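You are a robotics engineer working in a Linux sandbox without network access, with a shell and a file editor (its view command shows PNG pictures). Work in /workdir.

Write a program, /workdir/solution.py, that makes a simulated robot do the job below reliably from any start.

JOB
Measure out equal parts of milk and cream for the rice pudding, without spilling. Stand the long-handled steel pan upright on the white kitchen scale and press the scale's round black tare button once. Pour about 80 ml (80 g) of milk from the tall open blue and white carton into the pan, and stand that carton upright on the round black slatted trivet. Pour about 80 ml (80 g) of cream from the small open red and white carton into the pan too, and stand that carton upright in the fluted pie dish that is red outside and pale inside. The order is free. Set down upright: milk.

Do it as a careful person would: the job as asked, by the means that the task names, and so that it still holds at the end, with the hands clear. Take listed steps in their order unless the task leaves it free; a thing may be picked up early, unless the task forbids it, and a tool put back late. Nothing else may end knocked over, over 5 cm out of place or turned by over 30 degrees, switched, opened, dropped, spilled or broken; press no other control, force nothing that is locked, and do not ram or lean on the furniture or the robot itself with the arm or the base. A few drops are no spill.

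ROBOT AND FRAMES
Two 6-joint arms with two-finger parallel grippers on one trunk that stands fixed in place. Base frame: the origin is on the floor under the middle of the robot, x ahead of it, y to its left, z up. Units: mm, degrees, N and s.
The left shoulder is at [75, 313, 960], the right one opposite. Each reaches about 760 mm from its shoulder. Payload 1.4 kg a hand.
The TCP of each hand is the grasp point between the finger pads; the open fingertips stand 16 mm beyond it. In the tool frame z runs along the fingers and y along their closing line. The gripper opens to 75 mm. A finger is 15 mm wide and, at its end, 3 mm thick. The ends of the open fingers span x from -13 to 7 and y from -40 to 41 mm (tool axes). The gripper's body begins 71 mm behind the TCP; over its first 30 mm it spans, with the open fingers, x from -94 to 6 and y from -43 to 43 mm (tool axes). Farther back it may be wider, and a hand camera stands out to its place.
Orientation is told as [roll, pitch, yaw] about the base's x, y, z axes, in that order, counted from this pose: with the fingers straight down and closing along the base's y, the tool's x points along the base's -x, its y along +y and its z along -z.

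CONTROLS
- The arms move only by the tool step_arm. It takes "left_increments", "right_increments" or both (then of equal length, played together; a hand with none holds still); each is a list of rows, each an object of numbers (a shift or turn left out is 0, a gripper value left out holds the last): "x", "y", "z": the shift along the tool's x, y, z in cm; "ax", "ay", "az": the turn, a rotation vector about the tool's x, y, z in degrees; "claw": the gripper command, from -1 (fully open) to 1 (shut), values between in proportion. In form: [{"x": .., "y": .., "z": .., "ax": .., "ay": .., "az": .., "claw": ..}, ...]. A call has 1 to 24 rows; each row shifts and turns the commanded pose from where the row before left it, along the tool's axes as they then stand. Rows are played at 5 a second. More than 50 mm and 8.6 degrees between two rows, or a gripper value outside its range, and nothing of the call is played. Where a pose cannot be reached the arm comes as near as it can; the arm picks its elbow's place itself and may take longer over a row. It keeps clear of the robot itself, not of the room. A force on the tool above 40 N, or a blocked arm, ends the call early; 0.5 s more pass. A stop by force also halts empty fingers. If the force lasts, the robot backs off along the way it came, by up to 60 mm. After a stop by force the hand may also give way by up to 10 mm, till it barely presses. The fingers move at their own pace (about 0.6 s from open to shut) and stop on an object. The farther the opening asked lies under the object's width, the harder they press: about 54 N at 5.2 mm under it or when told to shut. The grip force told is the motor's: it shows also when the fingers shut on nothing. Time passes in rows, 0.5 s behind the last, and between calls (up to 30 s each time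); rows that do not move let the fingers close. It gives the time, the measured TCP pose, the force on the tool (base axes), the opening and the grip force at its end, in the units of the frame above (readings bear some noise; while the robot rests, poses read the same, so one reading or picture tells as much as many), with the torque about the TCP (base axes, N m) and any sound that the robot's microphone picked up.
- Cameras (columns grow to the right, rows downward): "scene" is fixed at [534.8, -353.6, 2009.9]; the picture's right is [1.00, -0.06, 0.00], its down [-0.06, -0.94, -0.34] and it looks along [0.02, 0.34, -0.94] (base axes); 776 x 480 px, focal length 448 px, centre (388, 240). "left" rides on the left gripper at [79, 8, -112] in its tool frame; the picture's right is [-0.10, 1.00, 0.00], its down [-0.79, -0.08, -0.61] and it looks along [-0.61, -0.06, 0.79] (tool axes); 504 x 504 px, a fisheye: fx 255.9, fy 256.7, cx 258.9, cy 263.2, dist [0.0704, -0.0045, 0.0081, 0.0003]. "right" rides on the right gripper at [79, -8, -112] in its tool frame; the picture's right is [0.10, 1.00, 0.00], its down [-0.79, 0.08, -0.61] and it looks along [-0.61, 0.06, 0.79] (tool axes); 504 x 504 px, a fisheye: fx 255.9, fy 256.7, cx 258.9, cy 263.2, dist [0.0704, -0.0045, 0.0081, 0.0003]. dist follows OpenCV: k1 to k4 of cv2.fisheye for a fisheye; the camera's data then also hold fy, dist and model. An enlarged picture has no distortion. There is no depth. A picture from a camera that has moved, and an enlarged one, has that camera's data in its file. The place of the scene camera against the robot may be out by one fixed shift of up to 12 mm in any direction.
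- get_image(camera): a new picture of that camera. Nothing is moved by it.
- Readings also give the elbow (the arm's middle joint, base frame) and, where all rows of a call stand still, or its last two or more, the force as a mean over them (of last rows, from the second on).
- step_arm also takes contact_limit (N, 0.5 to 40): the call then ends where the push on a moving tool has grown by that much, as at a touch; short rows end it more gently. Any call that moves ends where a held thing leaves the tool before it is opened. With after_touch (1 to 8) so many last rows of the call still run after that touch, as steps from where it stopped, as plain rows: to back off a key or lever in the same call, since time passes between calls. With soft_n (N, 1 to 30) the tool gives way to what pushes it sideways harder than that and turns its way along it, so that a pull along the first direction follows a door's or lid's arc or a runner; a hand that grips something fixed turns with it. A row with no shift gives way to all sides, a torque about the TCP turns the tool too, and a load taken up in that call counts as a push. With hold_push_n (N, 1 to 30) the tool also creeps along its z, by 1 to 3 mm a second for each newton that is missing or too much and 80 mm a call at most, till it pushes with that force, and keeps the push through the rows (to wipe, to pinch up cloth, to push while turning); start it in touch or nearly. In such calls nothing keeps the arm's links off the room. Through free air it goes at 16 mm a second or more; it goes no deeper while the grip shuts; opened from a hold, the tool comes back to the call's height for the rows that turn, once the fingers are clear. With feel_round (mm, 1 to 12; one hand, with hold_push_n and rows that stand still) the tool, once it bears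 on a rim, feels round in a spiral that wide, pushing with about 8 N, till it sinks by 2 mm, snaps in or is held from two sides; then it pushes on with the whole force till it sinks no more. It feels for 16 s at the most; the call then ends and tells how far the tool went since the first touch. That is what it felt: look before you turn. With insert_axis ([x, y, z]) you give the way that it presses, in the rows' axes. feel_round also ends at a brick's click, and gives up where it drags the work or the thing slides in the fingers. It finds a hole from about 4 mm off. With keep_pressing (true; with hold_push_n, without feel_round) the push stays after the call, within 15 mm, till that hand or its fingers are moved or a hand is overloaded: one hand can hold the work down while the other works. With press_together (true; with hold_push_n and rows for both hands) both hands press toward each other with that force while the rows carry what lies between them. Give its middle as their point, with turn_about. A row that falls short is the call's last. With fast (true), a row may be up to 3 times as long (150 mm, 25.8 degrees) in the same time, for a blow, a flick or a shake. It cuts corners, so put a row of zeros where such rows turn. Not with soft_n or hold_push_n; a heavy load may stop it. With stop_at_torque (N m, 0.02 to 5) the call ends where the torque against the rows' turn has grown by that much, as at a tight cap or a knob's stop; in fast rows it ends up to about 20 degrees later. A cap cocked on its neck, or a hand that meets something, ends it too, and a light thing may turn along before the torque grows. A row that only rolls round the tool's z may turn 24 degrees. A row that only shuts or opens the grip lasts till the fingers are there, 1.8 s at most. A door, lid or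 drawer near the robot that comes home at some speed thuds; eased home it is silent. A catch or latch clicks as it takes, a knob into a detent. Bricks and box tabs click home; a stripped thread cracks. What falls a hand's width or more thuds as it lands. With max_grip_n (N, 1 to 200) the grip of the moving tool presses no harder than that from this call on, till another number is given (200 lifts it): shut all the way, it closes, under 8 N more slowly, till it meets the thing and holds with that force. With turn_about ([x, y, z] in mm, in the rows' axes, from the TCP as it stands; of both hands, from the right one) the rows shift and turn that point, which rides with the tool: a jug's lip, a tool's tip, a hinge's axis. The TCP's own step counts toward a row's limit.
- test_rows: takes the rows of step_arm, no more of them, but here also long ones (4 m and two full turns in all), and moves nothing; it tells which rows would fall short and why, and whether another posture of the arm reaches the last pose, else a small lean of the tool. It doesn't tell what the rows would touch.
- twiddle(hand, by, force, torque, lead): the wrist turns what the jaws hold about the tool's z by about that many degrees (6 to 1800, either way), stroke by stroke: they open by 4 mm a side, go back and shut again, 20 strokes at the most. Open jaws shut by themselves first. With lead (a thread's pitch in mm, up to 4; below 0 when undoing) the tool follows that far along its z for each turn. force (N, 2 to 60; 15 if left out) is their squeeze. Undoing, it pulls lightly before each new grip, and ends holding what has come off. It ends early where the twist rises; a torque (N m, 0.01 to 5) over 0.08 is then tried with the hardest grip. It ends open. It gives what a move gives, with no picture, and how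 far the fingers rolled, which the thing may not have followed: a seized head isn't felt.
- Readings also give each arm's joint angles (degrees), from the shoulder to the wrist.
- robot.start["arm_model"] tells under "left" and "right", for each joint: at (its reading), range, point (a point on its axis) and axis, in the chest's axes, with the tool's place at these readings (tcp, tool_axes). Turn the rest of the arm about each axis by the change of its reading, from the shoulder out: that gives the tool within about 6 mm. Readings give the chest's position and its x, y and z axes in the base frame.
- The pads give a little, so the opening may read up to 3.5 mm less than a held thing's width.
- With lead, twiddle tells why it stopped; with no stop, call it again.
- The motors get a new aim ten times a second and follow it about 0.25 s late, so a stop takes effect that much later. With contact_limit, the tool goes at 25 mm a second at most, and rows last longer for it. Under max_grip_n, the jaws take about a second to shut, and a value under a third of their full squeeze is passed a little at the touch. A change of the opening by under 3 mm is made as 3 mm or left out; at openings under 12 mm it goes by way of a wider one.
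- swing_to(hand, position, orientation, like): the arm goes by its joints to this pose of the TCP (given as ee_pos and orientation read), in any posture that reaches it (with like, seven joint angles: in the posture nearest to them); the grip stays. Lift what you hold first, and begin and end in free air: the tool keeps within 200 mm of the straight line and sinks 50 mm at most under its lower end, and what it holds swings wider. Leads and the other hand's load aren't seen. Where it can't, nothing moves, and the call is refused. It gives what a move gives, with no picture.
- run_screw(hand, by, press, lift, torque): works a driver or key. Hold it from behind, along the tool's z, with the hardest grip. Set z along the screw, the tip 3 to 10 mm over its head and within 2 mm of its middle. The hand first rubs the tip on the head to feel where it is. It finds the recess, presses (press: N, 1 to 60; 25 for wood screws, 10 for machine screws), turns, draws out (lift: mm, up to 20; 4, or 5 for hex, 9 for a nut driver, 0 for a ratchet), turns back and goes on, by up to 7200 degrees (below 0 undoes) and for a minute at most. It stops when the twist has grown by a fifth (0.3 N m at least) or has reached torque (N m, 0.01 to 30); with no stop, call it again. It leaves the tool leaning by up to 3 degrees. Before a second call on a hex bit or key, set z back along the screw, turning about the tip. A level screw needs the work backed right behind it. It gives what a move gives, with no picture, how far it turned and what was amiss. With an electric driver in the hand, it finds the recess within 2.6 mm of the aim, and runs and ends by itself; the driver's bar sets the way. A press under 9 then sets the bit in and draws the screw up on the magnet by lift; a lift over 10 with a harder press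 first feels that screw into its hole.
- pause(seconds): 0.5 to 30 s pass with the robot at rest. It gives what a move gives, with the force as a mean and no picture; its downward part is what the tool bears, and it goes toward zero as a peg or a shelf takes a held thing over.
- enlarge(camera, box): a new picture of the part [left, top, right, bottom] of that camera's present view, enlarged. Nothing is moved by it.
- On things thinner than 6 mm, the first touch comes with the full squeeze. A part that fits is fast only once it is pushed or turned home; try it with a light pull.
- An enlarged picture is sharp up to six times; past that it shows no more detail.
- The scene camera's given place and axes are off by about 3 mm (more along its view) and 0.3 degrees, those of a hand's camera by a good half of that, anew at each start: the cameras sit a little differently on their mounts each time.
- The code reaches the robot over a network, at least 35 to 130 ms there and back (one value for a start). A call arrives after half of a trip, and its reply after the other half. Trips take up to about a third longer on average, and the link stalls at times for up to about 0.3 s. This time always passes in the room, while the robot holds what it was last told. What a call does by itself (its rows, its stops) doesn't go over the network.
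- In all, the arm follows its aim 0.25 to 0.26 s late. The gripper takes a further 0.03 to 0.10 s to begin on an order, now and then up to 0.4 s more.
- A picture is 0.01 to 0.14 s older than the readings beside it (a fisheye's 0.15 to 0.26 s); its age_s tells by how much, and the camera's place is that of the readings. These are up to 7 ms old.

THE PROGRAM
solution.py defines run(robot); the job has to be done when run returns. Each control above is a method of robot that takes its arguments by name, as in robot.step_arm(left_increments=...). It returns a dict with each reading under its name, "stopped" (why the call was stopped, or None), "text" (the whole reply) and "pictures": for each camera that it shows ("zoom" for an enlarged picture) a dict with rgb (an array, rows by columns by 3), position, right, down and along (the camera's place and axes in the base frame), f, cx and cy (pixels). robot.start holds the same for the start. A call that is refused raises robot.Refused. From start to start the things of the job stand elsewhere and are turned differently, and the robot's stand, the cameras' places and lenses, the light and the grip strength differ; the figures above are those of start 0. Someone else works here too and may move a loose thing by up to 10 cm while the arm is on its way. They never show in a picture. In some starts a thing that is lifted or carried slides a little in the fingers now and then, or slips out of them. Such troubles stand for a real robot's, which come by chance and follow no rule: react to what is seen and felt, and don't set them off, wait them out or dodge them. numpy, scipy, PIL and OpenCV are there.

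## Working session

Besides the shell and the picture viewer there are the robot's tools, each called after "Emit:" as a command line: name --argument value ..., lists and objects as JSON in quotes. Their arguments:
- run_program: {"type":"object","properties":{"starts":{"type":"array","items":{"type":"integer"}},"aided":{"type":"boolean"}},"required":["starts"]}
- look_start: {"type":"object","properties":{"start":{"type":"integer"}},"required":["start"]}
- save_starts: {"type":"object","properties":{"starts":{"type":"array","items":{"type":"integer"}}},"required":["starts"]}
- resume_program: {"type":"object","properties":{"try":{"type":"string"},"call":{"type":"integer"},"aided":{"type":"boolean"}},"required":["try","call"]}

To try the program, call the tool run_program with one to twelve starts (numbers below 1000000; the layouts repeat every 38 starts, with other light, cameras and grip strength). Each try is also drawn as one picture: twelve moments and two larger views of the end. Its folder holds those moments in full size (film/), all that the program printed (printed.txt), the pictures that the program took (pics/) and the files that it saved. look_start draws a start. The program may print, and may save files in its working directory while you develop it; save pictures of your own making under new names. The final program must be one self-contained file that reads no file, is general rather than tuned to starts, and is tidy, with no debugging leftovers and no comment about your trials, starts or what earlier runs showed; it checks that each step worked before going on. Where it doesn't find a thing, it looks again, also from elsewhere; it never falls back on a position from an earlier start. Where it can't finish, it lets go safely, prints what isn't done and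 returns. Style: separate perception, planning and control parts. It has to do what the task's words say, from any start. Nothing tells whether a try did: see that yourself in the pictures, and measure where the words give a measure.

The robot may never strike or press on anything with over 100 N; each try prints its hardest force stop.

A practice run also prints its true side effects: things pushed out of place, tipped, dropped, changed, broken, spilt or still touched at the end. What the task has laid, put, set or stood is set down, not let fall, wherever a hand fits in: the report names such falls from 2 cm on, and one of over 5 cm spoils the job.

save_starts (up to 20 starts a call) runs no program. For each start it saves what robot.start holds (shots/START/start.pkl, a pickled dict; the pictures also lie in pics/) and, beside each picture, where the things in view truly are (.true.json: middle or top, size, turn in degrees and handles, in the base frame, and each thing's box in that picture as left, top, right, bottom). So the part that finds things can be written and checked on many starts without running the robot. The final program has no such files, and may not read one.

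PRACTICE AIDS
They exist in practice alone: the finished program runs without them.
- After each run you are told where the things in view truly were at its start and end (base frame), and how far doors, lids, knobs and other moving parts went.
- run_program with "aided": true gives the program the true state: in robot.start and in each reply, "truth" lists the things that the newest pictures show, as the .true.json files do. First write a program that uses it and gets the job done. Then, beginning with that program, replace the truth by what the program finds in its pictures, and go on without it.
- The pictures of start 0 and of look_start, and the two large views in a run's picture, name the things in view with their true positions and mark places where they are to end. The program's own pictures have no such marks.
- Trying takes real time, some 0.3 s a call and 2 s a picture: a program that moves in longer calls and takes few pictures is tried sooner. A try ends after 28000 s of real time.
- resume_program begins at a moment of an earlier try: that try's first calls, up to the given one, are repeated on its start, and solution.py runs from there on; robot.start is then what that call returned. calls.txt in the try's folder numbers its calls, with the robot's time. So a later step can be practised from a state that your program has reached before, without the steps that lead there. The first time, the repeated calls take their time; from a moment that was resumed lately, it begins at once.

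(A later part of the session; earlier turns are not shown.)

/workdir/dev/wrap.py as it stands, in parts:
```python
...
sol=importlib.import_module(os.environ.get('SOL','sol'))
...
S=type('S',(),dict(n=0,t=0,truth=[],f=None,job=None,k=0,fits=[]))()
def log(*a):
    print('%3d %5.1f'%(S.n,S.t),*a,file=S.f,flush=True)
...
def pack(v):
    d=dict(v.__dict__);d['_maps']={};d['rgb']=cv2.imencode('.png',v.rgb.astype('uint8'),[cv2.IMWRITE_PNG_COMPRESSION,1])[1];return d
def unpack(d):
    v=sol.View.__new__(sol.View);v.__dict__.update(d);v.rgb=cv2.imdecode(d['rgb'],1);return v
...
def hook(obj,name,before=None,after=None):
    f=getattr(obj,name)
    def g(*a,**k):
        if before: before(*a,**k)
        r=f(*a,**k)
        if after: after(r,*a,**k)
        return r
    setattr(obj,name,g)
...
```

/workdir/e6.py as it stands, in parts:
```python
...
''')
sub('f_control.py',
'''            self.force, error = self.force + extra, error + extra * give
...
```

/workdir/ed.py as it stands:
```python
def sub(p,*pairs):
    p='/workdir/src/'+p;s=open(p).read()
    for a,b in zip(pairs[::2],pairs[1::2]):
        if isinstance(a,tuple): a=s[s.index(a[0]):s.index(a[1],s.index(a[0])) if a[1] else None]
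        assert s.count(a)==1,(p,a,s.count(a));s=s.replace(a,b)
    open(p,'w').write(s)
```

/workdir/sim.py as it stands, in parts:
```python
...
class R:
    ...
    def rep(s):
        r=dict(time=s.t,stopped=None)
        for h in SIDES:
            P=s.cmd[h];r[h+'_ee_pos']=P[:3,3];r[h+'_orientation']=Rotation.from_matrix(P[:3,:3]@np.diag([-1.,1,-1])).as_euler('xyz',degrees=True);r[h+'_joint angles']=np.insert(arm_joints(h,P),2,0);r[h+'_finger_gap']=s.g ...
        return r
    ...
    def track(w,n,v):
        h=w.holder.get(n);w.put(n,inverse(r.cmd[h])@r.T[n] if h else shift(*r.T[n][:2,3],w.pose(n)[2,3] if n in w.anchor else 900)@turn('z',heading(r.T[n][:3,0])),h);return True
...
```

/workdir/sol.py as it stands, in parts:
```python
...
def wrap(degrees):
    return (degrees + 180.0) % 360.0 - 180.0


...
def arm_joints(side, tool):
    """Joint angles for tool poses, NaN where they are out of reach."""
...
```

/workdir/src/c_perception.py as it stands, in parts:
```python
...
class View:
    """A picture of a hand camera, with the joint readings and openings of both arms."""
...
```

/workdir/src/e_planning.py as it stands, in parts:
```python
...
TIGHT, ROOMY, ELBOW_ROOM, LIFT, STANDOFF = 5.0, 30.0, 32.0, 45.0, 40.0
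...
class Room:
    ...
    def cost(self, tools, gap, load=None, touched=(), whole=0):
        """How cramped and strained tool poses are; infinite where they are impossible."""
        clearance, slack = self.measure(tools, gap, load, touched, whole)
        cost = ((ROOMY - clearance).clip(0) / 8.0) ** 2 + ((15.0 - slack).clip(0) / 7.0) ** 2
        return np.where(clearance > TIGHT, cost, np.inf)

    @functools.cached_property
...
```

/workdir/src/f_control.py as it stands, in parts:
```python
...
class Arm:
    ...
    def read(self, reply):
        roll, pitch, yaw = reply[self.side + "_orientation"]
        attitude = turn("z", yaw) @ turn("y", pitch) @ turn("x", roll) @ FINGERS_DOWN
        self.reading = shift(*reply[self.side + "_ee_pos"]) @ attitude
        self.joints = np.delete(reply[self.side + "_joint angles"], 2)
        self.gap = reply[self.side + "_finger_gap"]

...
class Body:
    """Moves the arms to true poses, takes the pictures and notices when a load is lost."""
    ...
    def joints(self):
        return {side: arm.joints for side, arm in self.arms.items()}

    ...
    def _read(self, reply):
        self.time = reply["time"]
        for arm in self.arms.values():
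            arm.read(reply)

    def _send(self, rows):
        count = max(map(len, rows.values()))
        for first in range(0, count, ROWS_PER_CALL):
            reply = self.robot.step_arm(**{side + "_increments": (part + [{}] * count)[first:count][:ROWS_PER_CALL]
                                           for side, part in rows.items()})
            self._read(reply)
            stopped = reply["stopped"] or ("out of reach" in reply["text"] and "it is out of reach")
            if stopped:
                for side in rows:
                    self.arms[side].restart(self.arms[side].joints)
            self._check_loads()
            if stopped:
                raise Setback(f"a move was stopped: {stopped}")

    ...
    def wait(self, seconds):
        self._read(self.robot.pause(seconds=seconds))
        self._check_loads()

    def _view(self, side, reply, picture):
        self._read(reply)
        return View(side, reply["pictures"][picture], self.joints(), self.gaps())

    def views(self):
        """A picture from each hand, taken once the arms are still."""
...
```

```bash
cd /workdir && cat dev/wrap.py; echo ------; cat sim.py; echo -----; cat devsol.py; cat lg.sh; cat ed.py
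```

```text
"""dev wrapper: logs to log.txt, pickles looks and job snapshots"""
import sys,os,time,pickle,traceback,copy
sys.path.insert(0,'/workdir')
import numpy as np,cv2
import importlib
sol=importlib.import_module(os.environ.get('SOL','sol'))
from sol import *
from off import truth_pose,TN
np.set_printoptions(precision=1,suppress=True,linewidth=220)
S=type('S',(),dict(n=0,t=0,truth=[],f=None,job=None,k=0,fits=[]))()
def log(*a):
    print('%3d %5.1f'%(S.n,S.t),*a,file=S.f,flush=True)
class Rob:
    def __init__(s,r): s.r=r;s.start=r.start;s.Refused=r.Refused
    def __getattr__(s,k):
        f=getattr(s.r,k)
        def g(**kw):
            rep=f(**kw);S.n+=1;S.t=rep.get('time',S.t)
            if rep.get('truth') and k=='get_image': S.truth=rep['truth']+S.truth[:40]
            if rep.get('stopped'): log('STOPPED',rep['stopped'],rep['text'][:400])
            t=rep.get('text','')
            for l in t.split('\n'):
                if 'sound' in l.lower() or 'heard' in l.lower(): log('SOUND',l[:200])
            S.last=rep
            return rep
        return g
def pack(v):
    d=dict(v.__dict__);d['_maps']={};d['rgb']=cv2.imencode('.png',v.rgb.astype('uint8'),[cv2.IMWRITE_PNG_COMPRESSION,1])[1];return d
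def unpack(d):
    v=sol.View.__new__(sol.View);v.__dict__.update(d);v.rgb=cv2.imdecode(d['rgb'],1);return v
def wstate(w): return dict(mean=w.mean.copy(),covariance=w.covariance.copy(),anchor=dict(w.anchor),holder=dict(w.holder))
def unworld(d):
    w=sol.World();w.__dict__.update(copy.deepcopy(d));return w
def hook(obj,name,before=None,after=None):
    f=getattr(obj,name)
    def g(*a,**k):
        if before: before(*a,**k)
        r=f(*a,**k)
        if after: after(r,*a,**k)
        return r
    setattr(obj,name,g)
def ps(P): return '[%.0f %.0f %.0f|%.0f l%.1f]'%(*P[:3,3],heading(P[:3,0]),lean(P))
def hs(P): return '(%.0f %.0f %.0f|%.0f %.0f %.0f)'%tuple(hand_state(P))
def install():
    cv2.setNumThreads(1)
    os.makedirs('looks',exist_ok=True)
    J,B=sol.Job,sol.Body
    def views_after(r,b):
        S.views=r;S.vn=S.n
        pickle.dump(dict(w=wstate(b.world),v=[pack(v) for v in r],truth=S.truth,t=S.t),open('looks/%03d.pkl'%S.n,'wb'))
    hook(B,'views',after=views_after)
    def cu(r,b,*a):
        if r is not None: pickle.dump(dict(w=wstate(b.world),v=[pack(r)],t=S.t),open('looks/%03dz.pkl'%S.n,'wb'))
    hook(B,'close_up',after=cu)
    hook(sol,'align',after=lambda r,w,n,v,*a:S.fits.append((n,r[1],r[2])))
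    def printed(r,w,n,*a): S.fits.append(('PRINT',0,float(r)))
    hook(sol,'follow_print',after=printed)
    def fits():
        o='';last=None
        for n,c,s in S.fits:
            o+=(' %s %d:'%(n[:3],c) if n!=last else '/')+'%.0f'%(100*s);last=n
        S.fits=[];return o
    look=J.look
    def look2(j,*a,**k):
        w=j.world;S.fits=[];w0=w.copy();t0=time.process_time()
        try: return look(j,*a,**k)
        finally:
            o=''
            for n in w.anchor:
                if n not in w0.anchor: continue
                d=to_vector(inverse(w0.pose(n))@w.pose(n))
                if length(d[:3])>2 or length(d[3:] if MODELS[n].symmetry else d[3:5])>1.5: o+=' D%s%s'%(n[:3],d)
            for h in SIDES:
                q=j.body.arms[h].joints;d=w.tool(h,q)[:3,3]-w0.tool(h,q)[:3,3]
                if length(d)>1.5: o+=' D%s%s'%(h[0],d)
            for n,h in w.holder.items():
                P=w.tool(h,j.body.arms[h].joints)@w.pose(n);T=truth_pose(n,S.truth);t=[t for t in S.truth if t['name']==TN[n]]
                o+=' held'+ps(P)+' F%.1f gap%.1f'%(j.body.arms[h].force,j.body.arms[h].gap)+(' true tilt %s'%t[0].get('tilt') if t else '')
            log('  look',fits(),o,'cpu%.1f'%(time.process_time()-t0))
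    J.look=look2
    def snap(j):
        d={k:v for k,v in j.__dict__.items() if k not in('world','body')}
        pickle.dump(dict(job=d,w=wstate(j.world),arms=j.body.arms,mounts=j.body.mounts,lenses={h:pack(v) for h,v in j.body.lenses.items()}),open('looks/%03ds.pkl'%S.n,'wb'))
    hook(J,'step',before=snap)
    def surveyed(r,j):
        w=j.world;log('survey',fits())
        for h in SIDES: log(' ',h,w.part(h)[:9])
        log(' ',*[n+ps(w.pose(n))+(ps(truth_pose(n,S.truth)) if truth_pose(n,S.truth) is not None else '') for n in w.anchor])
    hook(J,'survey',after=surveyed)
    import fcntl,ctypes,gc
    def lock(*a): S.lock=open('/tmp/survey%d.lock'%(os.getpid()%2),'w');fcntl.flock(S.lock,fcntl.LOCK_EX)
    def unlock(*a): gc.collect();ctypes.CDLL('libc.so.6').malloc_trim(0);S.lock.close()
    hook(sol,'calibrate',before=lock);hook(J,'survey',after=unlock)
    for n in('take','tare','find','park','let_go'): hook(J,n,before=lambda j,*a,n=n,**k:log(n.upper(),*[x for x in a if isinstance(x,str)]))
    hook(J,'find',after=lambda r,j,*a:log('  found',fits()))
    hook(J,'leave',before=lambda j,n,s,p:log('LEAVE',n,s,ps(p())))
    hook(J,'pour',before=lambda j,n,w,l,*a:log('POUR',n,w,l))
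    hook(J,'weigh',after=lambda r,j,*a:log('  weigh',r))
    hook(sol,'route',after=lambda r,room,*a:log('  route',room.side,*['(%.0f %.0f %.0f|%.0f %.0f %.0f)'%tuple(x) for x in r]))
    hook(sol,'plan_grip',after=lambda r,*a:log('  grip %.1f'%r[0],r[1],hs(r[2]) if r[1] else ''))
    for n in('plan_pour','plan_stand','plan_spot'): pass
    hook(B,'set_gap',after=lambda r,b,h,g,*a,**k:log('  gap',h,g,b.arms[h].gap) if g==0 else None)
    def trimmed(r,b,h,*a,**k):
        A=b.arms[h];log('  trim',h,'off',b.world.tool(h,A.joints)[:3,3]-b.tool(h)[:3,3],'bias',A.bias,'F%.1f'%A.force)
    hook(B,'trim',after=trimmed)
    def borne(r,b,h,*a,**k):
        A=b.arms[h];log('  bear',h,'off',b.world.tool(h,A.joints)[:3,3]-b.tool(h)[:3,3],'F%.1f'%A.force)
    hook(B,'bear',after=borne)
    hook(sol.Doser,'step',after=lambda r,d,t,*a:log('    tilt %.1f g %s rate %.1f step %.2f'%(t,d.grams,d.rate,r)))
    oi=sol.Setback.__init__
    def init(s,*a): log('!!!',type(s).__name__,*a);Exception.__init__(s,*a)
    sol.Setback.__init__=init
    hook(J,'__init__',after=lambda r,j,*a:setattr(S,'job',j))
def run(robot,resume=None):
    S.f=open('log.txt','w');install();t0=time.process_time()
    r=Rob(robot)
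    if resume:
        d=pickle.load(open(resume,'rb'));S.n=int(resume.split('/')[-1][:3])
        def init(j,robot):
            j.world=unworld(d['w']);j.__dict__.update(d['job']);b=j.body=sol.Body.__new__(sol.Body)
            b.robot,b.world,b.time,b.arms,b.mounts=robot,j.world,0,d['arms'],d['mounts'];b.lenses={h:unpack(v) for h,v in d['lenses'].items()};S.job=j
        sol.Job.__init__=init;sol.Job.survey=lambda j:None
    try: sol.run(r)
    except Exception:
        log(traceback.format_exc());print(traceback.format_exc()[-600:])
    log('END cpu %.0f'%(time.process_time()-t0),S.job.poured)
------
"""kinematic dry run with perfect perception"""
import sol,sys,time,pickle,json,traceback
from sol import *
from off import truth_pose,TN,read_pose
np.set_printoptions(precision=1,suppress=True,linewidth=200)
def things(s):
    ts=sum([json.load(open(f'shots/{s}/pics/000_{c}.true.json'))['things'] for c in('scene','left','right')],[])
    T={n:truth_pose(n,ts) for n in TN}
    if T['scale'] is None:
        b=[t for t in ts if 'tare' in t['name']][0]['centre'];T['scale']=shift(b[0]+86,b[1]+55,900)
    return T
class R:
    class Refused(Exception): pass
    def __init__(s,n,seed):
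        s.start=pickle.load(open(f'shots/{n}/start.pkl','rb'));s.T=things(n);s.t=0;s.rng=np.random.default_rng(seed+1000*int(n));s.mv=s.rng.choice(list(TN)) if seed else None;s.mt=s.rng.uniform(40,200)
        s.cmd={h:read_pose(s.start,h) for h in SIDES};s.gap={h:75 for h in SIDES};s.held={};s.vol=dict(milk=s.rng.uniform(140,300),cream=s.rng.uniform(120,220));s.g=0;s.wet=-9;s.tare=0;s.calls=0;s.pics=0;s.minc=99;s.ev=[]
    def rep(s):
        r=dict(time=s.t,stopped=None)
        for h in SIDES:
            P=s.cmd[h];r[h+'_ee_pos']=P[:3,3];r[h+'_orientation']=Rotation.from_matrix(P[:3,:3]@np.diag([-1.,1,-1])).as_euler('xyz',degrees=True);r[h+'_joint angles']=np.insert(arm_joints(h,P),2,0);r[h+'_finger_gap']=s.gap[h]
        return r
    def flow(s,dt):
        s.t+=dt
        for h,(n,P) in s.held.items():
            s.T[n]=s.cmd[h]@P
            if n!='pan' and lean(s.T[n])>30:
                m=MODELS[n];w=m.width-2;th=np.radians(lean(s.T[n]));z=np.linspace(0,m.height,200)
                hs=np.arange(0,40,.25)[:,None];V=(np.clip(w/2-10+((m.lip[2]-z)*np.cos(th)+hs)/np.sin(th),0,w).mean(1)*w*m.height/1000);H=np.interp(s.vol[n],V,hs[:,0])
                q=min(.7*H**1.5*dt,max(s.vol[n]-V[0],0));s.vol[n]-=q;s.g+=q;s.wet=s.t if q>.02 else s.wet
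        if s.mv and s.t>s.mt and s.mv not in [n for n,P in s.held.values()] and not(s.mv in('scale','pan') and s.tare) and not any(length(s.T[s.mv][:2,3]-s.T[k][:2,3])<70 for k in s.T if k!=s.mv):
            for _ in range(50):
                a=s.rng.uniform(0,6.3);d=s.rng.uniform(40,100);P=shift(d*np.cos(a),d*np.sin(a))@s.T[s.mv]@turn('z',s.rng.uniform(-25,25));pts=carry(P,MODELS[s.mv].skin)
                if P[0,3]>s.T['scale'][0,3]-170 and P[0,3]<s.T['scale'][0,3]+(170 if s.mv=='dish' else 80) and all(MODELS[k].distance(s.T[k],pts).min()>8 for k in s.T if k!=s.mv) and all(ball_distance(pts,arm_balls(arm_frames(h,arm_joints(h,s.cmd[h])),75)).min()>120 for h in SIDES):
                    s.T[s.mv]=P;s.ev.append(f'MOVE {s.mv}');s.mv=None;break
    def step_arm(s,**k):
        s.calls+=1
        for i in range(max(map(len,k.values()))):
            for h in SIDES:
                if h+'_increments' not in k: continue
                r=k[h+'_increments'][i];v=np.array([r.get(a,0) for a in('x','y','z','ax','ay','az')])*[10,10,10,1,1,1];assert length(v[:3])<=50 and length(v[3:])<=8.6
                s.cmd[h]=s.cmd[h]@to_pose(v);q=arm_joints(h,s.cmd[h]);assert np.isfinite(q).all()
                if 'claw' in r:
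                    g=37.5*(1-r['claw']);p=s.cmd[h][:3,3]
                    if g<1 and h not in s.held and s.gap[h]>1:
                        for n in STANDS:
                            if MODELS[n].distance(s.T[n],p[None])[0]<0: s.held[h]=n,inverse(s.cmd[h])@s.T[n];s.ev.append(f'{h[0]}:{n}')
                    if h in s.held and g>MODELS[s.held[h][0]].width: del s.held[h]
                    s.gap[h]=MODELS[s.held[h][0]].width if h in s.held else g
                if length(carry(s.cmd[h],FINGERTIP[None])[0]-carry(s.T['scale'],BUTTON[None])[0])<6: s.tare=1
            s.flow(.2)
        s.flow(.6);return s.rep()
    def swing_to(s,hand,position,orientation,like): s.cmd[hand]=read_pose({hand+'_ee_pos':position,hand+'_orientation':orientation},hand);s.flow(3);return s.rep()
    def pause(s,seconds): s.flow(seconds+.1);return s.rep()
_route=sol.route
def troute(room,*a):
    t=time.time();r=_route(room,*a)
    if VERB and a[3]: print(room.side,a[3][0],'%.1fs'%(time.time()-t),*[np.r_[(hand_pose(*x)@a[3][1])[:3,3],x[3]].round() for x in r])
    return r
sol.route=troute;import os;VERB=os.environ.get('V');sol.MAX_SETBACKS=4
def go(n,seed):
    r=R(n,seed);sol.FRICTION=sol.FRICTION*0+1e-3;sol.STIFFNESS=sol.STIFFNESS*0+1e5
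    sol.Arm.correct=lambda s,w:False
    def views(b): b.wait(.5);r.pics+=2;return []
    def track(w,n,v):
        h=w.holder.get(n);w.put(n,inverse(r.cmd[h])@r.T[n] if h else shift(*r.T[n][:2,3],w.pose(n)[2,3] if n in w.anchor else 900)@turn('z',heading(r.T[n][:3,0])),h);return True
    def weigh(j,sides=0): r.pics+=1;r.flow(.15);return round(r.g+389*(1-r.tare)-min(7,r.g)*(r.t-r.wet<2))
    sol.Body.views=views;sol.track=sol.detect=track;sol.calibrate=lambda w,v:1;sol.Job.weigh=weigh
    oi=sol.Setback.__init__;sol.Setback.__init__=lambda s,*a:(r.ev.append('!'+a[0]),Exception.__init__(s,*a))[1]
    t=time.time();print(n,seed,end=' ')
    try: run(r)
    except Exception: traceback.print_exc()
    print('    t%.0f calls %d pics %d cpu %.0f g%.0f'%(r.t,r.calls,r.pics,time.time()-t,r.g),r.ev,flush=True)
if __name__=='__main__':
    for n in sys.argv[2:]: go(n,int(sys.argv[1]))
-----
import sys; sys.path.insert(0,'/workdir/dev')
import wrap
def run(robot): wrap.run(robot)
#!/bin/bash
# lg.sh run from to : brief log
awk -v a=${2:-0} -v b=${3:-9999} '$1>=a && $1<=b' /workdir/runs/$1/log.txt | grep -v -e '  tilt ' -e ' gap left\| gap right' | sed -e 's/ cpu[0-9.]*$//' -e 's/  */ /g' -e 's/\. / /g' -e 's/\[ /[/g' -e 's/ -\?0 -\?0 -\?0 \?\]/]/g' | cut -c1-${W:-230}
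def sub(p,*pairs):
    p='/workdir/src/'+p;s=open(p).read()
    for a,b in zip(pairs[::2],pairs[1::2]):
        if isinstance(a,tuple): a=s[s.index(a[0]):s.index(a[1],s.index(a[0])) if a[1] else None]
        assert s.count(a)==1,(p,a,s.count(a));s=s.replace(a,b)
    open(p,'w').write(s)
```

```bash
cd /workdir && cat e6.py | head -40; cat bed.py; cat lk.py; cat est.py; cat off.py | head -40
```

```text
from ed import sub
sub('c_perception.py',
'''    """Follow a known thing, which may have been moved or have slid; tells whether it is seen."""
''','''    """Follow a known thing, which may have been moved or have slid.

    Gives True if it is seen, False if its place is in plain view and empty, and else None.
    """
''',
'''    if fit.count < FEW_POINTS:
        return False
''','''    if fit.count < FEW_POINTS:
        return None
''',
'''        world.adopt(fit.world)
    return fit.quality > FAIR_FIT
''','''        world.adopt(fit.world)
        return True
    return False if fit.evidence() < -16.0 else None
''',
('def observe(','def displaced('),
'''def observe(world, earlier, views):
    """Follow the known things from earlier pictures to new ones; gives those that are seen and those that are gone."""
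    world.drift()
    signs = {name: True for old, new in zip(earlier, views) for name in CARTONS
             if world.holder.get(name) == new.side and follow_print(world, name, old, new)}
    signs.update({name: track(world, name, views) for name in MODELS if name in set(world.anchor) - set(signs)})
    return {name for name in signs if signs[name]}, [name for name in world.resting() if signs[name] is False]


''')
sub('e_planning.py',
'self.neighbour[COARSE_BALLS]) - 15.0)','self.neighbour[COARSE_BALLS]) - ELBOW_ROOM)',
'TIGHT, ROOMY, LIFT, STANDOFF = 5.0, 30.0, 45.0, 40.0','TIGHT, ROOMY, ELBOW_ROOM, LIFT, STANDOFF = 5.0, 30.0, 32.0, 45.0, 40.0',
'''        slack = np.nan_to_num(np.minimum(joints - JOINT_MIN, JOINT_MAX - joints).min(-1), nan=-1.0)
''','''        stretch = arm_joints(self.side, tools)[..., 2] - JOINT_MIN[2] + 3.0
        slack = np.minimum(np.minimum(joints - JOINT_MIN, JOINT_MAX - joints).min(-1), stretch)
        slack = np.nan_to_num(slack, nan=-1.0)
''' if 0 else '''        slack = np.nan_to_num(np.minimum(joints - JOINT_MIN, JOINT_MAX - joints).min(-1), nan=-1.0)
''',
'(28.0, 38.0, 48.0, 60.0))','(28.0, 38.0, 48.0, 60.0), (10.0, -8.0))',
"""offline test bed: recorded surveys"""
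from lk import *
import off
RUNS=['015_start%d'%s for s in (0,1,3,4,7,9,16,17,25,27,30,36)]+['014_start13']
_get=get
def get(run,n):
    w,V,T=_get(run,n)
    if run<'016':
        # old recordings: thing slots in the old order, joints from the picture's pose
        old=['scale','dish','milk','cream','pan','trivet'];p=np.r_[np.arange(30),np.concatenate([30+6*old.index(k)+np.arange(6) for k in MODELS])]
        w.mean=w.mean[p];w.covariance=w.covariance[np.ix_(p,p)]
        if len(V)==2:
            J={'left':V[1].joints['left'],'right':V[0].joints['right']}
            for v in V:
                if np.isfinite(v.joints[v.side]).all(): v.mount=inverse(arm_frames(v.side,J[v.side])[-1])@arm_frames(v.side,v.joints[v.side])[-1]@v.mount
                v.joints=J
    return w,V,T
def fulltruth(run):
    ts=[]
    for n in looks(run):
        ts+=pickle.load(open(f'runs/{run}/looks/{n}.pkl','rb'))['truth']
        T={n:truth_pose(n,ts) for n in TN}
        if all(P is not None for P in T.values()): break
    return T
def survey(run):
    return sum([get(run,n)[1] for n in looks(run)[:7]],[]),fulltruth(run)
"""look at recorded looks"""
import sys;sys.path.insert(0,'/workdir/dev')
from wrap import *
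from off import draw
from crop import crop
from mont import mont
import glob
def get(run,n):
    f=glob.glob(f'/workdir/runs/{run}/looks/{n}.pkl')[0];d=pickle.load(open(f,'rb'))
    return unworld(d['w']),[unpack(v) for v in d['v']],d.get('truth')
def looks(run): return sorted(f.split('/')[-1][:-4] for f in glob.glob(f'/workdir/runs/{run}/looks/???.pkl'))
if __name__=='__main__':
    run=sys.argv[1];ims=[]
    for a in sys.argv[2:]:
        n,*rest=a.split(':');w,V,T=get(run,n)
        for v in V:
            if rest and rest[0] and v.side[0] not in rest[0]: continue
            if len(rest)>1:
                im=crop(w,v,rest[1],400)
                if im is None: continue
            else: im=draw(w,v,list(w.anchor))[::-1,::-1].copy()
            cv2.putText(im,n+v.side[0],(5,20),0,.6,(0,255,255),2);ims.append(im)
    mont(ims,min(len(ims),3),'v/a.png')
from bed import *
def errors(w,ts,T0):
    T={n:truth_pose(n,ts) for n in TN};T={n:T0[n] if P is None and n in SUPPORTS else P for n,P in T.items()}
    ok=[m for m in SUPPORTS if m in w.anchor];A=np.array([w.pose(m)[:2,3] for m in ok]);B=np.array([T[m][:2,3] for m in ok]);a,b=A-A.mean(0),B-B.mean(0)
    th=np.degrees(np.arctan2((a[:,0]*b[:,1]-a[:,1]*b[:,0]).sum(),(a*b).sum()));return shift(*B.mean(0))@turn('z',th)@shift(*-A.mean(0)),T
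def err(n,P,T):
    sy=360 if n=='scale' else MODELS[n].symmetry or 1e-9;return np.r_[P[:3,3]-T[:3,3],(heading(P[:3,0])-heading(T[:3,0])+sy/2)%sy-sy/2]
if __name__=='__main__':
    run=sys.argv[1];L=looks(run);T0=fulltruth(run);names=sys.argv[4:] or list(MODELS)
    for n,nx in zip(L,L[1:]):
        if int(sys.argv[2])<=int(n)<=int(sys.argv[3]):
            w0,V,ts=get(run,n);w=get(run,nx)[0]
            if w.holder!=w0.holder: w=w0
            G,T=errors(w,ts,T0)
            print(n,*['%s%s %s true%s'%(m,'*'*(m in w.holder),err(m,G@w.placed(m,V[0]),T[m]).round(0),ps(T[m])[:-6]) for m in names if m in w.anchor and T[m] is not None],*[t.get('tilt') for t in ts if t['name']==TN[names[0]]][:1])
from sol import *
import pickle,time,sys
from mont import mont
np.set_printoptions(precision=2,suppress=True,linewidth=200)
TN={'scale':'kitchen scale','pan':'milk pan','milk':'milk carton','cream':'heavy cream carton','dish':'pie dish','trivet':'trivet'}
def read_pose(r,h):
    T=shift(*r[h+'_ee_pos']);T[:3,:3]=Rotation.from_euler('xyz',r[h+'_orientation'],degrees=True).as_matrix()@np.diag([-1.,1,-1]);return T
def truth_pose(n,ts):
    t=[t for t in ts if t['name']==TN[n]]
    if not t: return None
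    t=t[0];z=t['foot_top_z'][0]
    if n=='pan': return shift(*t['centre'][:2],z)@turn('z',t['yaw'])@shift(-74.5,2.5,0)
    return shift(*t['centre'][:2],z)@turn('z',t['yaw']+(90 if n=='scale' else 0))
def load(s):
    st,log=pickle.load(open(f'runs/013_start{s}/log.pkl','rb'))
    M={h:inverse(read_pose(st,h))@camera_pose(st['pictures'][h]) for h in SIDES}
    V=[View(h,r['pictures'][h],M[h],{k:arm_joints(k,read_pose(a,k)) for k in SIDES},dict(left=75,right=75)) for h,a,r,c in log]
    ts=sum([r['truth'] for h,a,r,c in log],[])
    return V,{n:truth_pose(n,ts) for n in TN}
def draw(w,v,names,k=1,state=None):
    im=cv2.resize((255*(v.rgb[...,::-1]/255)**.7).astype('uint8'),None,fx=k,fy=k,interpolation=cv2.INTER_CUBIC)
    for n in names:
        p,_,sh=outline(MODELS[n].edges,w.seen(n,v,state),v)
        for u in (p[sh]+.5)*k-.5: cv2.circle(im,(int(round(u[0])),int(round(u[1]))),1 if k>1 else 0,(0,255,0),-1)
    return im
def errs(w,T,names):
    A=np.array([w.pose(n)[:2,3] for n in names]);B=np.array([T[n][:2,3] for n in names]);a,b=A-A.mean(0),B-B.mean(0)
    th=np.degrees(np.arctan2((b[:,0]*a[:,1]-b[:,1]*a[:,0]).sum(),(a*b).sum()));e=a-b@turn('z',th)[:2,:2].T
    o=f'frame {A.mean(0)-B.mean(0)} {th:.1f} |'
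    for n,x in zip(names,e):
        sy=MODELS[n].symmetry or 360;dy=(heading(w.pose(n)[:3,0])-heading(T[n][:3,0])-th+sy/2)%sy-sy/2
        o+=f' {n} {x[0]:.1f},{x[1]:.1f}'+(f',{dy:.1f}d' if MODELS[n].symmetry else '')
    return o
if __name__=='__main__':
  for s in sys.argv[1:]:
    V,T=load(s);w=World();t0=time.time();q=calibrate(w,V);t1=time.time()
    print(s,'inl %.2f'%q)
    o=''
    for n in MODELS:
        P=search(w,n,V,(600,0,900),(320,560));f=[best_fit(w,n,V,[p]) for p in P];o+=f' {n} '+'/'.join('%.2f'%x[1] for x in f)
```

```bash
cd /workdir && cat > e7.py <<'EOF'
from ed import sub
sub('f_control.py','''        self._read(reply)
        return View(side''','''        return View(side''')
sub('e_planning.py','''        cost = ((ROOMY - clearance).clip(0) / 8.0) ** 2 + ((15.0 - slack).clip(0) / 7.0) ** 2
        return np.where(clearance > TIGHT, cost, np.inf)
''','''        elbow = np.nan_to_num(arm_joints(self.side, tools)[..., 2], nan=10.0)
        cost = ((ROOMY - clearance).clip(0) / 8.0) ** 2 + ((15.0 - slack).clip(0) / 7.0) ** 2
        return np.where(clearance > TIGHT, cost + ((38.0 - elbow).clip(0) / 10.0) ** 2, np.inf)
''')
s=open('dev/wrap.py').read()
s=s.replace(",mounts=j.body.mounts","").replace("b.robot,b.world,b.time,b.arms,b.mounts=robot,j.world,0,d['arms'],d['mounts']","b.robot,b.world,b.time,b.arms=robot,j.world,0,d['arms']")
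s=s.replace("d={k:v for k,v in j.__dict__.items() if k not in('world','body')}","d={k:v for k,v in j.__dict__.items() if k not in('world','body','views')};d['views']=[pack(v) for v in j.views]")
s=s.replace("j.__dict__.update(d['job']);","j.__dict__.update(d['job']);j.views=[unpack(v) for v in j.views];")
s=s.replace("""            S.last=rep
""","""            if k=='step_arm' and not rep.get('stopped') and any(x in t for x in('out of reach','short','slid','slip','left the')): log('TEXT',t[:300].replace('\\n',' / '))
            S.last=rep
""")
s=s.replace("hook(J,'find',after","hook(J,'need',before=lambda j,n:n in j.seen|j.checked or log('  NEED',n))\n    hook(J,'find',after")
open('dev/wrap.py','w').write(s)
s=open('sim.py').read()
s=s.replace("r=dict(time=s.t,stopped=None)","r=dict(time=s.t,stopped=None,text='')")
s=s.replace("def views(b): b.wait(.5);r.pics+=2;return []","def views(b): b.wait(.5);r.pics+=2;return [type('V',(),dict(joints=b.joints(),side=None))]")
s=s.replace("def track(w,n,v):","def track(w,n,v,*a):")
s=s.replace("sol.Body.views=views;","sol.Body.views=views;sol.Body.close_up=lambda *a:None;")
open('sim.py','w').write(s)
EOF
python e7.py && ./build.sh && (timeout 560 python sim.py 0 7 30 25 4 27 > o0.txt 2>&1 & timeout 560 python sim.py 0 0 16 36 17 26 > o1.txt 2>&1; wait; cat o0.txt o1.txt)
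```

```text
Traceback (most recent call last):
  File "/workdir/sim.py", line 70, in go
    try: run(r)
         ~~~^^^
  File "/workdir/sol.py", line 1958, in run
    job.work()
    ~~~~~~~~^^
  File "/workdir/sol.py", line 1922, in work
    self.step()
    ~~~~~~~~~^^
  File "/workdir/sol.py", line 1906, in step
    return self.take(name)
           ~~~~~~~~~^^^^^^
  File "/workdir/sol.py", line 1723, in take
    self.travel(side, drawn_back(world.pose(name) @ grip, way, STANDOFF))
    ~~~~~~~~~~~^^^^^^^^^^^^^^^^^^^^^^^^^^^^^^^^^^^^^^^^^^^^^^^^^^^^^^^^^^
  File "/workdir/sol.py", line 1702, in travel
    self.look()
    ~~~~~~~~~^^
  File "/workdir/sol.py", line 1635, in look
    self.seen, gone = observe(world, earlier, self.views + [view for view in close_ups if view])
                      ~~~~~~~^^^^^^^^^^^^^^^^^^^^^^^^^^^^^^^^^^^^^^^^^^^^^^^^^^^^^^^^^^^^^^^^^^^
  File "/workdir/sol.py", line 861, in observe
    if world.holder.get(name) == new.side and follow_print(world, name, old, new)}
                                              ~~~~~~~~~~~~^^^^^^^^^^^^^^^^^^^^^^^
  File "/workdir/sol.py", line 830, in follow_print
    model, held, lens = MODELS[name], world.pose(name), view.mount
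                                                        ^^^^^^^^^^
AttributeError: type object 'V' has no attribute 'mount'
7 0     t42 calls 11 pics 18 cpu 0 g0 []
Traceback (most recent call last):
  File "/workdir/sim.py", line 70, in go
    try: run(r)
         ~~~^^^
  File "/workdir/sol.py", line 1958, in run
    job.work()
    ~~~~~~~~^^
  File "/workdir/sol.py", line 1922, in work
    self.step()
    ~~~~~~~~~^^
  File "/workdir/sol.py", line 1906, in step
    return self.take(name)
           ~~~~~~~~~^^^^^^
  File "/workdir/sol.py", line 1723, in take
    self.travel(side, drawn_back(world.pose(name) @ grip, way, STANDOFF))
    ~~~~~~~~~~~^^^^^^^^^^^^^^^^^^^^^^^^^^^^^^^^^^^^^^^^^^^^^^^^^^^^^^^^^^
  File "/workdir/sol.py", line 1702, in travel
    self.look()
    ~~~~~~~~~^^
  File "/workdir/sol.py", line 1635, in look
    self.seen, gone = observe(world, earlier, self.views + [view for view in close_ups if view])
                      ~~~~~~~^^^^^^^^^^^^^^^^^^^^^^^^^^^^^^^^^^^^^^^^^^^^^^^^^^^^^^^^^^^^^^^^^^^
  File "/workdir/sol.py", line 861, in observe
    if world.holder.get(name) == new.side and follow_print(world, name, old, new)}
                                              ~~~~~~~~~~~~^^^^^^^^^^^^^^^^^^^^^^^
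  File "/workdir/sol.py", line 830, in follow_print
    model, held, lens = MODELS[name], world.pose(name), view.mount
                                                        ^^^^^^^^^^
AttributeError: type object 'V' has no attribute 'mount'
30 0     t43 calls 11 pics 18 cpu 0 g0 []
Traceback (most recent call last):
  File "/workdir/sim.py", line 70, in go
    try: run(r)
         ~~~^^^
  File "/workdir/sol.py", line 1958, in run
    job.work()
    ~~~~~~~~^^
  File "/workdir/sol.py", line 1922, in work
    self.step()
    ~~~~~~~~~^^
  File "/workdir/sol.py", line 1906, in step
    return self.take(name)
           ~~~~~~~~~^^^^^^
  File "/workdir/sol.py", line 1723, in take
    self.travel(side, drawn_back(world.pose(name) @ grip, way, STANDOFF))
    ~~~~~~~~~~~^^^^^^^^^^^^^^^^^^^^^^^^^^^^^^^^^^^^^^^^^^^^^^^^^^^^^^^^^^
  File "/workdir/sol.py", line 1702, in travel
    self.look()
    ~~~~~~~~~^^
  File "/workdir/sol.py", line 1635, in look
    self.seen, gone = observe(world, earlier, self.views + [view for view in close_ups if view])
                      ~~~~~~~^^^^^^^^^^^^^^^^^^^^^^^^^^^^^^^^^^^^^^^^^^^^^^^^^^^^^^^^^^^^^^^^^^^
  File "/workdir/sol.py", line 861, in observe
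    if world.holder.get(name) == new.side and follow_print(world, name, old, new)}
                                              ~~~~~~~~~~~~^^^^^^^^^^^^^^^^^^^^^^^
  File "/workdir/sol.py", line 830, in follow_print
    model, held, lens = MODELS[name], world.pose(name), view.mount
                                                        ^^^^^^^^^^
AttributeError: type object 'V' has no attribute 'mount'
25 0     t43 calls 11 pics 18 cpu 0 g0 []
Traceback (most recent call last):
  File "/workdir/sim.py", line 70, in go
    try: run(r)
         ~~~^^^
  File "/workdir/sol.py", line 1958, in run
    job.work()
    ~~~~~~~~^^
  File "/workdir/sol.py", line 1922, in work
    self.step()
    ~~~~~~~~~^^
  File "/workdir/sol.py", line 1906, in step
    return self.take(name)
           ~~~~~~~~~^^^^^^
  File "/workdir/sol.py", line 1723, in take
    self.travel(side, drawn_back(world.pose(name) @ grip, way, STANDOFF))
    ~~~~~~~~~~~^^^^^^^^^^^^^^^^^^^^^^^^^^^^^^^^^^^^^^^^^^^^^^^^^^^^^^^^^^
  File "/workdir/sol.py", line 1702, in travel
    self.look()
    ~~~~~~~~~^^
  File "/workdir/sol.py", line 1635, in look
    self.seen, gone = observe(world, earlier, self.views + [view for view in close_ups if view])
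                      ~~~~~~~^^^^^^^^^^^^^^^^^^^^^^^^^^^^^^^^^^^^^^^^^^^^^^^^^^^^^^^^^^^^^^^^^^^
  File "/workdir/sol.py", line 861, in observe
    if world.holder.get(name) == new.side and follow_print(world, name, old, new)}
                                              ~~~~~~~~~~~~^^^^^^^^^^^^^^^^^^^^^^^
  File "/workdir/sol.py", line 830, in follow_print
    model, held, lens = MODELS[name], world.pose(name), view.mount
                                                        ^^^^^^^^^^
AttributeError: type object 'V' has no attribute 'mount'
4 0     t42 calls 11 pics 18 cpu 1 g0 []
Traceback (most recent call last):
  File "/workdir/sim.py", line 70, in go
    try: run(r)
         ~~~^^^
  File "/workdir/sol.py", line 1958, in run
    job.work()
    ~~~~~~~~^^
  File "/workdir/sol.py", line 1922, in work
    self.step()
    ~~~~~~~~~^^
  File "/workdir/sol.py", line 1906, in step
    return self.take(name)
           ~~~~~~~~~^^^^^^
  File "/workdir/sol.py", line 1728, in take
    self.look()
    ~~~~~~~~~^^
  File "/workdir/sol.py", line 1635, in look
    self.seen, gone = observe(world, earlier, self.views + [view for view in close_ups if view])
                      ~~~~~~~^^^^^^^^^^^^^^^^^^^^^^^^^^^^^^^^^^^^^^^^^^^^^^^^^^^^^^^^^^^^^^^^^^^
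  File "/workdir/sol.py", line 861, in observe
    if world.holder.get(name) == new.side and follow_print(world, name, old, new)}
                                              ~~~~~~~~~~~~^^^^^^^^^^^^^^^^^^^^^^^
  File "/workdir/sol.py", line 830, in follow_print
    model, held, lens = MODELS[name], world.pose(name), view.mount
                                                        ^^^^^^^^^^
AttributeError: type object 'V' has no attribute 'mount'
27 0     t41 calls 11 pics 18 cpu 1 g0 []
Traceback (most recent call last):
  File "/workdir/sim.py", line 70, in go
    try: run(r)
         ~~~^^^
  File "/workdir/sol.py", line 1958, in run
    job.work()
    ~~~~~~~~^^
  File "/workdir/sol.py", line 1922, in work
    self.step()
    ~~~~~~~~~^^
  File "/workdir/sol.py", line 1906, in step
    return self.take(name)
           ~~~~~~~~~^^^^^^
  File "/workdir/sol.py", line 1728, in take
    self.look()
    ~~~~~~~~~^^
  File "/workdir/sol.py", line 1635, in look
    self.seen, gone = observe(world, earlier, self.views + [view for view in close_ups if view])
                      ~~~~~~~^^^^^^^^^^^^^^^^^^^^^^^^^^^^^^^^^^^^^^^^^^^^^^^^^^^^^^^^^^^^^^^^^^^
  File "/workdir/sol.py", line 861, in observe
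    if world.holder.get(name) == new.side and follow_print(world, name, old, new)}
                                              ~~~~~~~~~~~~^^^^^^^^^^^^^^^^^^^^^^^
  File "/workdir/sol.py", line 830, in follow_print
    model, held, lens = MODELS[name], world.pose(name), view.mount
                                                        ^^^^^^^^^^
AttributeError: type object 'V' has no attribute 'mount'
0 0     t43 calls 11 pics 18 cpu 1 g0 []
Traceback (most recent call last):
  File "/workdir/sim.py", line 70, in go
    try: run(r)
         ~~~^^^
  File "/workdir/sol.py", line 1958, in run
    job.work()
    ~~~~~~~~^^
  File "/workdir/sol.py", line 1922, in work
    self.step()
    ~~~~~~~~~^^
  File "/workdir/sol.py", line 1906, in step
    return self.take(name)
           ~~~~~~~~~^^^^^^
  File "/workdir/sol.py", line 1728, in take
    self.look()
    ~~~~~~~~~^^
  File "/workdir/sol.py", line 1635, in look
    self.seen, gone = observe(world, earlier, self.views + [view for view in close_ups if view])
                      ~~~~~~~^^^^^^^^^^^^^^^^^^^^^^^^^^^^^^^^^^^^^^^^^^^^^^^^^^^^^^^^^^^^^^^^^^^
  File "/workdir/sol.py", line 861, in observe
    if world.holder.get(name) == new.side and follow_print(world, name, old, new)}
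                                              ~~~~~~~~~~~~^^^^^^^^^^^^^^^^^^^^^^^
  File "/workdir/sol.py", line 830, in follow_print
    model, held, lens = MODELS[name], world.pose(name), view.mount
                                                        ^^^^^^^^^^
AttributeError: type object 'V' has no attribute 'mount'
16 0     t43 calls 11 pics 18 cpu 1 g0 []
Traceback (most recent call last):
  File "/workdir/sim.py", line 70, in go
    try: run(r)
         ~~~^^^
  File "/workdir/sol.py", line 1958, in run
    job.work()
    ~~~~~~~~^^
  File "/workdir/sol.py", line 1922, in work
    self.step()
    ~~~~~~~~~^^
  File "/workdir/sol.py", line 1906, in step
    return self.take(name)
           ~~~~~~~~~^^^^^^
  File "/workdir/sol.py", line 1728, in take
    self.look()
    ~~~~~~~~~^^
  File "/workdir/sol.py", line 1635, in look
    self.seen, gone = observe(world, earlier, self.views + [view for view in close_ups if view])
                      ~~~~~~~^^^^^^^^^^^^^^^^^^^^^^^^^^^^^^^^^^^^^^^^^^^^^^^^^^^^^^^^^^^^^^^^^^^
  File "/workdir/sol.py", line 861, in observe
    if world.holder.get(name) == new.side and follow_print(world, name, old, new)}
                                              ~~~~~~~~~~~~^^^^^^^^^^^^^^^^^^^^^^^
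  File "/workdir/sol.py", line 830, in follow_print
    model, held, lens = MODELS[name], world.pose(name), view.mount
                                                        ^^^^^^^^^^
AttributeError: type object 'V' has no attribute 'mount'
36 0     t41 calls 11 pics 18 cpu 1 g0 []
Traceback (most recent call last):
  File "/workdir/sim.py", line 70, in go
    try: run(r)
         ~~~^^^
  File "/workdir/sol.py", line 1958, in run
    job.work()
    ~~~~~~~~^^
  File "/workdir/sol.py", line 1922, in work
    self.step()
    ~~~~~~~~~^^
  File "/workdir/sol.py", line 1906, in step
    return self.take(name)
           ~~~~~~~~~^^^^^^
  File "/workdir/sol.py", line 1728, in take
    self.look()
    ~~~~~~~~~^^
  File "/workdir/sol.py", line 1635, in look
    self.seen, gone = observe(world, earlier, self.views + [view for view in close_ups if view])
                      ~~~~~~~^^^^^^^^^^^^^^^^^^^^^^^^^^^^^^^^^^^^^^^^^^^^^^^^^^^^^^^^^^^^^^^^^^^
  File "/workdir/sol.py", line 861, in observe
    if world.holder.get(name) == new.side and follow_print(world, name, old, new)}
                                              ~~~~~~~~~~~~^^^^^^^^^^^^^^^^^^^^^^^
  File "/workdir/sol.py", line 830, in follow_print
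    model, held, lens = MODELS[name], world.pose(name), view.mount
                                                        ^^^^^^^^^^
AttributeError: type object 'V' has no attribute 'mount'
17 0     t43 calls 11 pics 18 cpu 1 g0 []
Traceback (most recent call last):
  File "/workdir/sim.py", line 70, in go
    try: run(r)
         ~~~^^^
  File "/workdir/sol.py", line 1958, in run
    job.work()
    ~~~~~~~~^^
  File "/workdir/sol.py", line 1922, in work
    self.step()
    ~~~~~~~~~^^
  File "/workdir/sol.py", line 1906, in step
    return self.take(name)
           ~~~~~~~~~^^^^^^
  File "/workdir/sol.py", line 1728, in take
    self.look()
    ~~~~~~~~~^^
  File "/workdir/sol.py", line 1635, in look
    self.seen, gone = observe(world, earlier, self.views + [view for view in close_ups if view])
                      ~~~~~~~^^^^^^^^^^^^^^^^^^^^^^^^^^^^^^^^^^^^^^^^^^^^^^^^^^^^^^^^^^^^^^^^^^^
  File "/workdir/sol.py", line 861, in observe
    if world.holder.get(name) == new.side and follow_print(world, name, old, new)}
                                              ~~~~~~~~~~~~^^^^^^^^^^^^^^^^^^^^^^^
  File "/workdir/sol.py", line 830, in follow_print
    model, held, lens = MODELS[name], world.pose(name), view.mount
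                                                        ^^^^^^^^^^
AttributeError: type object 'V' has no attribute 'mount'
26 0     t43 calls 11 pics 18 cpu 1 g0 []
```

```bash
cd /workdir && sed -i "s/side=None))/side='x'))/; s/except Exception: traceback.print_exc()/except Exception: print(traceback.format_exc()[-300:])/" sim.py && (timeout 560 python sim.py 0 7 30 25 4 27 > o0.txt 2>&1 & timeout 560 python sim.py 0 0 16 36 17 26 > o1.txt 2>&1; wait; cat o0.txt o1.txt | cut -c1-260 | head -40)
```

```text
7 0 Done: 78 g of milk and 80 g of cream are in the pan.
    t362 calls 173 pics 204 cpu 5 g158 ['l:pan', 'l:milk', 'r:cream']
30 0 Done: 79 g of milk and 79 g of cream are in the pan.
    t362 calls 175 pics 203 cpu 6 g158 ['l:pan', 'l:milk', 'r:cream']
25 0 Done: 79 g of milk and 78 g of cream are in the pan.
    t364 calls 176 pics 202 cpu 4 g157 ['l:pan', 'l:milk', 'r:cream']
4 0 Done: 79 g of milk and 79 g of cream are in the pan.
    t351 calls 171 pics 198 cpu 6 g158 ['r:pan', 'l:milk', 'r:cream']
27 0 Done: 79 g of milk and 81 g of cream are in the pan.
    t346 calls 169 pics 192 cpu 8 g160 ['l:pan', 'l:milk', 'r:cream']
0 0 Done: 80 g of milk and 79 g of cream are in the pan.
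    t362 calls 178 pics 204 cpu 7 g159 ['l:pan', 'l:milk', 'r:cream']
16 0 Done: 79 g of milk and 79 g of cream are in the pan.
    t356 calls 172 pics 200 cpu 8 g158 ['l:pan', 'l:milk', 'r:cream']
36 0 Done: 79 g of milk and 80 g of cream are in the pan.
    t403 calls 193 pics 226 cpu 9 g159 ['l:pan', 'l:milk', 'l:cream', 'r:cream']
17 0 Done: 78 g of milk and 78 g of cream are in the pan.
    t346 calls 170 pics 195 cpu 7 g156 ['l:pan', 'l:milk', 'r:cream']
26 0 Done: 79 g of milk and 81 g of cream are in the pan.
    t354 calls 171 pics 199 cpu 7 g160 ['l:pan', 'l:milk', 'r:cream']
```

```bash
cd /workdir && (python sim.py 0 1 2 3 5 6 8 9 10 11 12 13 14 15 18 > o0.txt 2>&1 & python sim.py 0 19 20 21 22 23 24 28 29 31 32 33 34 35 37 > o1.txt 2>&1; wait; cat o0.txt o1.txt | paste - - | sed 's/Done: //; s/ are in the pan.//; s/ g of//g' | cut -c1-200); cp devsol.py solution.py
```

```text
1 0 79 milk and 79 cream	    t345 calls 169 pics 193 cpu 7 g158 ['l:pan', 'l:milk', 'r:cream']
2 0 79 milk and 79 cream	    t358 calls 176 pics 204 cpu 7 g158 ['l:pan', 'l:milk', 'r:cream']
3 0 79 milk and 80 cream	    t350 calls 172 pics 197 cpu 8 g159 ['l:pan', 'l:milk', 'r:cream']
5 0 79 milk and 80 cream	    t340 calls 169 pics 191 cpu 7 g159 ['l:pan', 'l:milk', 'r:cream']
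6 0 79 milk and 81 cream	    t357 calls 174 pics 201 cpu 6 g160 ['l:pan', 'l:milk', 'r:cream']
8 0 79 milk and 80 cream	    t355 calls 174 pics 202 cpu 6 g159 ['l:pan', 'l:milk', 'r:cream']
9 0 78 milk and 80 cream	    t356 calls 175 pics 203 cpu 6 g158 ['l:pan', 'l:milk', 'r:cream']
10 0 81 milk and 79 cream	    t359 calls 175 pics 203 cpu 7 g160 ['l:pan', 'l:milk', 'r:cream']
11 0 79 milk and 80 cream	    t349 calls 172 pics 199 cpu 7 g159 ['r:pan', 'l:milk', 'r:cream']
12 0 78 milk and 80 cream	    t347 calls 169 pics 195 cpu 7 g158 ['l:pan', 'l:milk', 'r:cream']
13 0 80 milk and 80 cream	    t356 calls 175 pics 204 cpu 8 g160 ['l:pan', 'l:milk', 'r:cream']
14 0 79 milk and 79 cream	    t337 calls 168 pics 191 cpu 9 g158 ['r:pan', 'l:milk', 'r:cream']
15 0 81 milk and 80 cream	    t354 calls 174 pics 203 cpu 7 g161 ['r:pan', 'l:milk', 'r:cream']
18 0 80 milk and 80 cream	    t363 calls 179 pics 208 cpu 8 g160 ['l:pan', 'l:milk', 'r:cream']
19 0 78 milk and 80 cream	    t362 calls 176 pics 203 cpu 8 g158 ['l:pan', 'l:milk', 'r:cream']
20 0 78 milk and 80 cream	    t350 calls 174 pics 203 cpu 7 g158 ['r:pan', 'l:milk', 'r:cream']
21 0 79 milk and 79 cream	    t351 calls 171 pics 198 cpu 7 g158 ['l:pan', 'l:milk', 'r:cream']
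22 0 78 milk and 80 cream	    t362 calls 177 pics 205 cpu 7 g158 ['l:pan', 'l:milk', 'r:cream']
23 0 79 milk and 78 cream	    t350 calls 169 pics 196 cpu 7 g157 ['l:pan', 'l:milk', 'r:cream']
24 0 79 milk and 80 cream	    t354 calls 171 pics 198 cpu 6 g159 ['l:pan', 'l:milk', 'r:cream']
28 0 78 milk and 80 cream	    t354 calls 174 pics 202 cpu 7 g158 ['l:pan', 'l:milk', 'r:cream']
29 0 78 milk and 79 cream	    t358 calls 171 pics 197 cpu 9 g157 ['l:pan', 'l:milk', 'r:cream']
31 0 79 milk and 79 cream	    t343 calls 170 pics 193 cpu 7 g158 ['l:pan', 'l:milk', 'r:cream']
32 0 78 milk and 78 cream	    t353 calls 172 pics 200 cpu 7 g156 ['l:pan', 'l:milk', 'r:cream']
33 0 79 milk and 78 cream	    t348 calls 170 pics 196 cpu 6 g157 ['l:pan', 'l:milk', 'r:cream']
34 0 78 milk and 78 cream	    t353 calls 173 pics 199 cpu 8 g156 ['l:pan', 'l:milk', 'r:cream']
35 0 80 milk and 81 cream	    t349 calls 172 pics 196 cpu 5 g161 ['l:pan', 'l:milk', 'r:cream']
37 0 79 milk and 80 cream	    t360 calls 175 pics 202 cpu 9 g159 ['r:pan', 'l:milk', 'r:cream']
```

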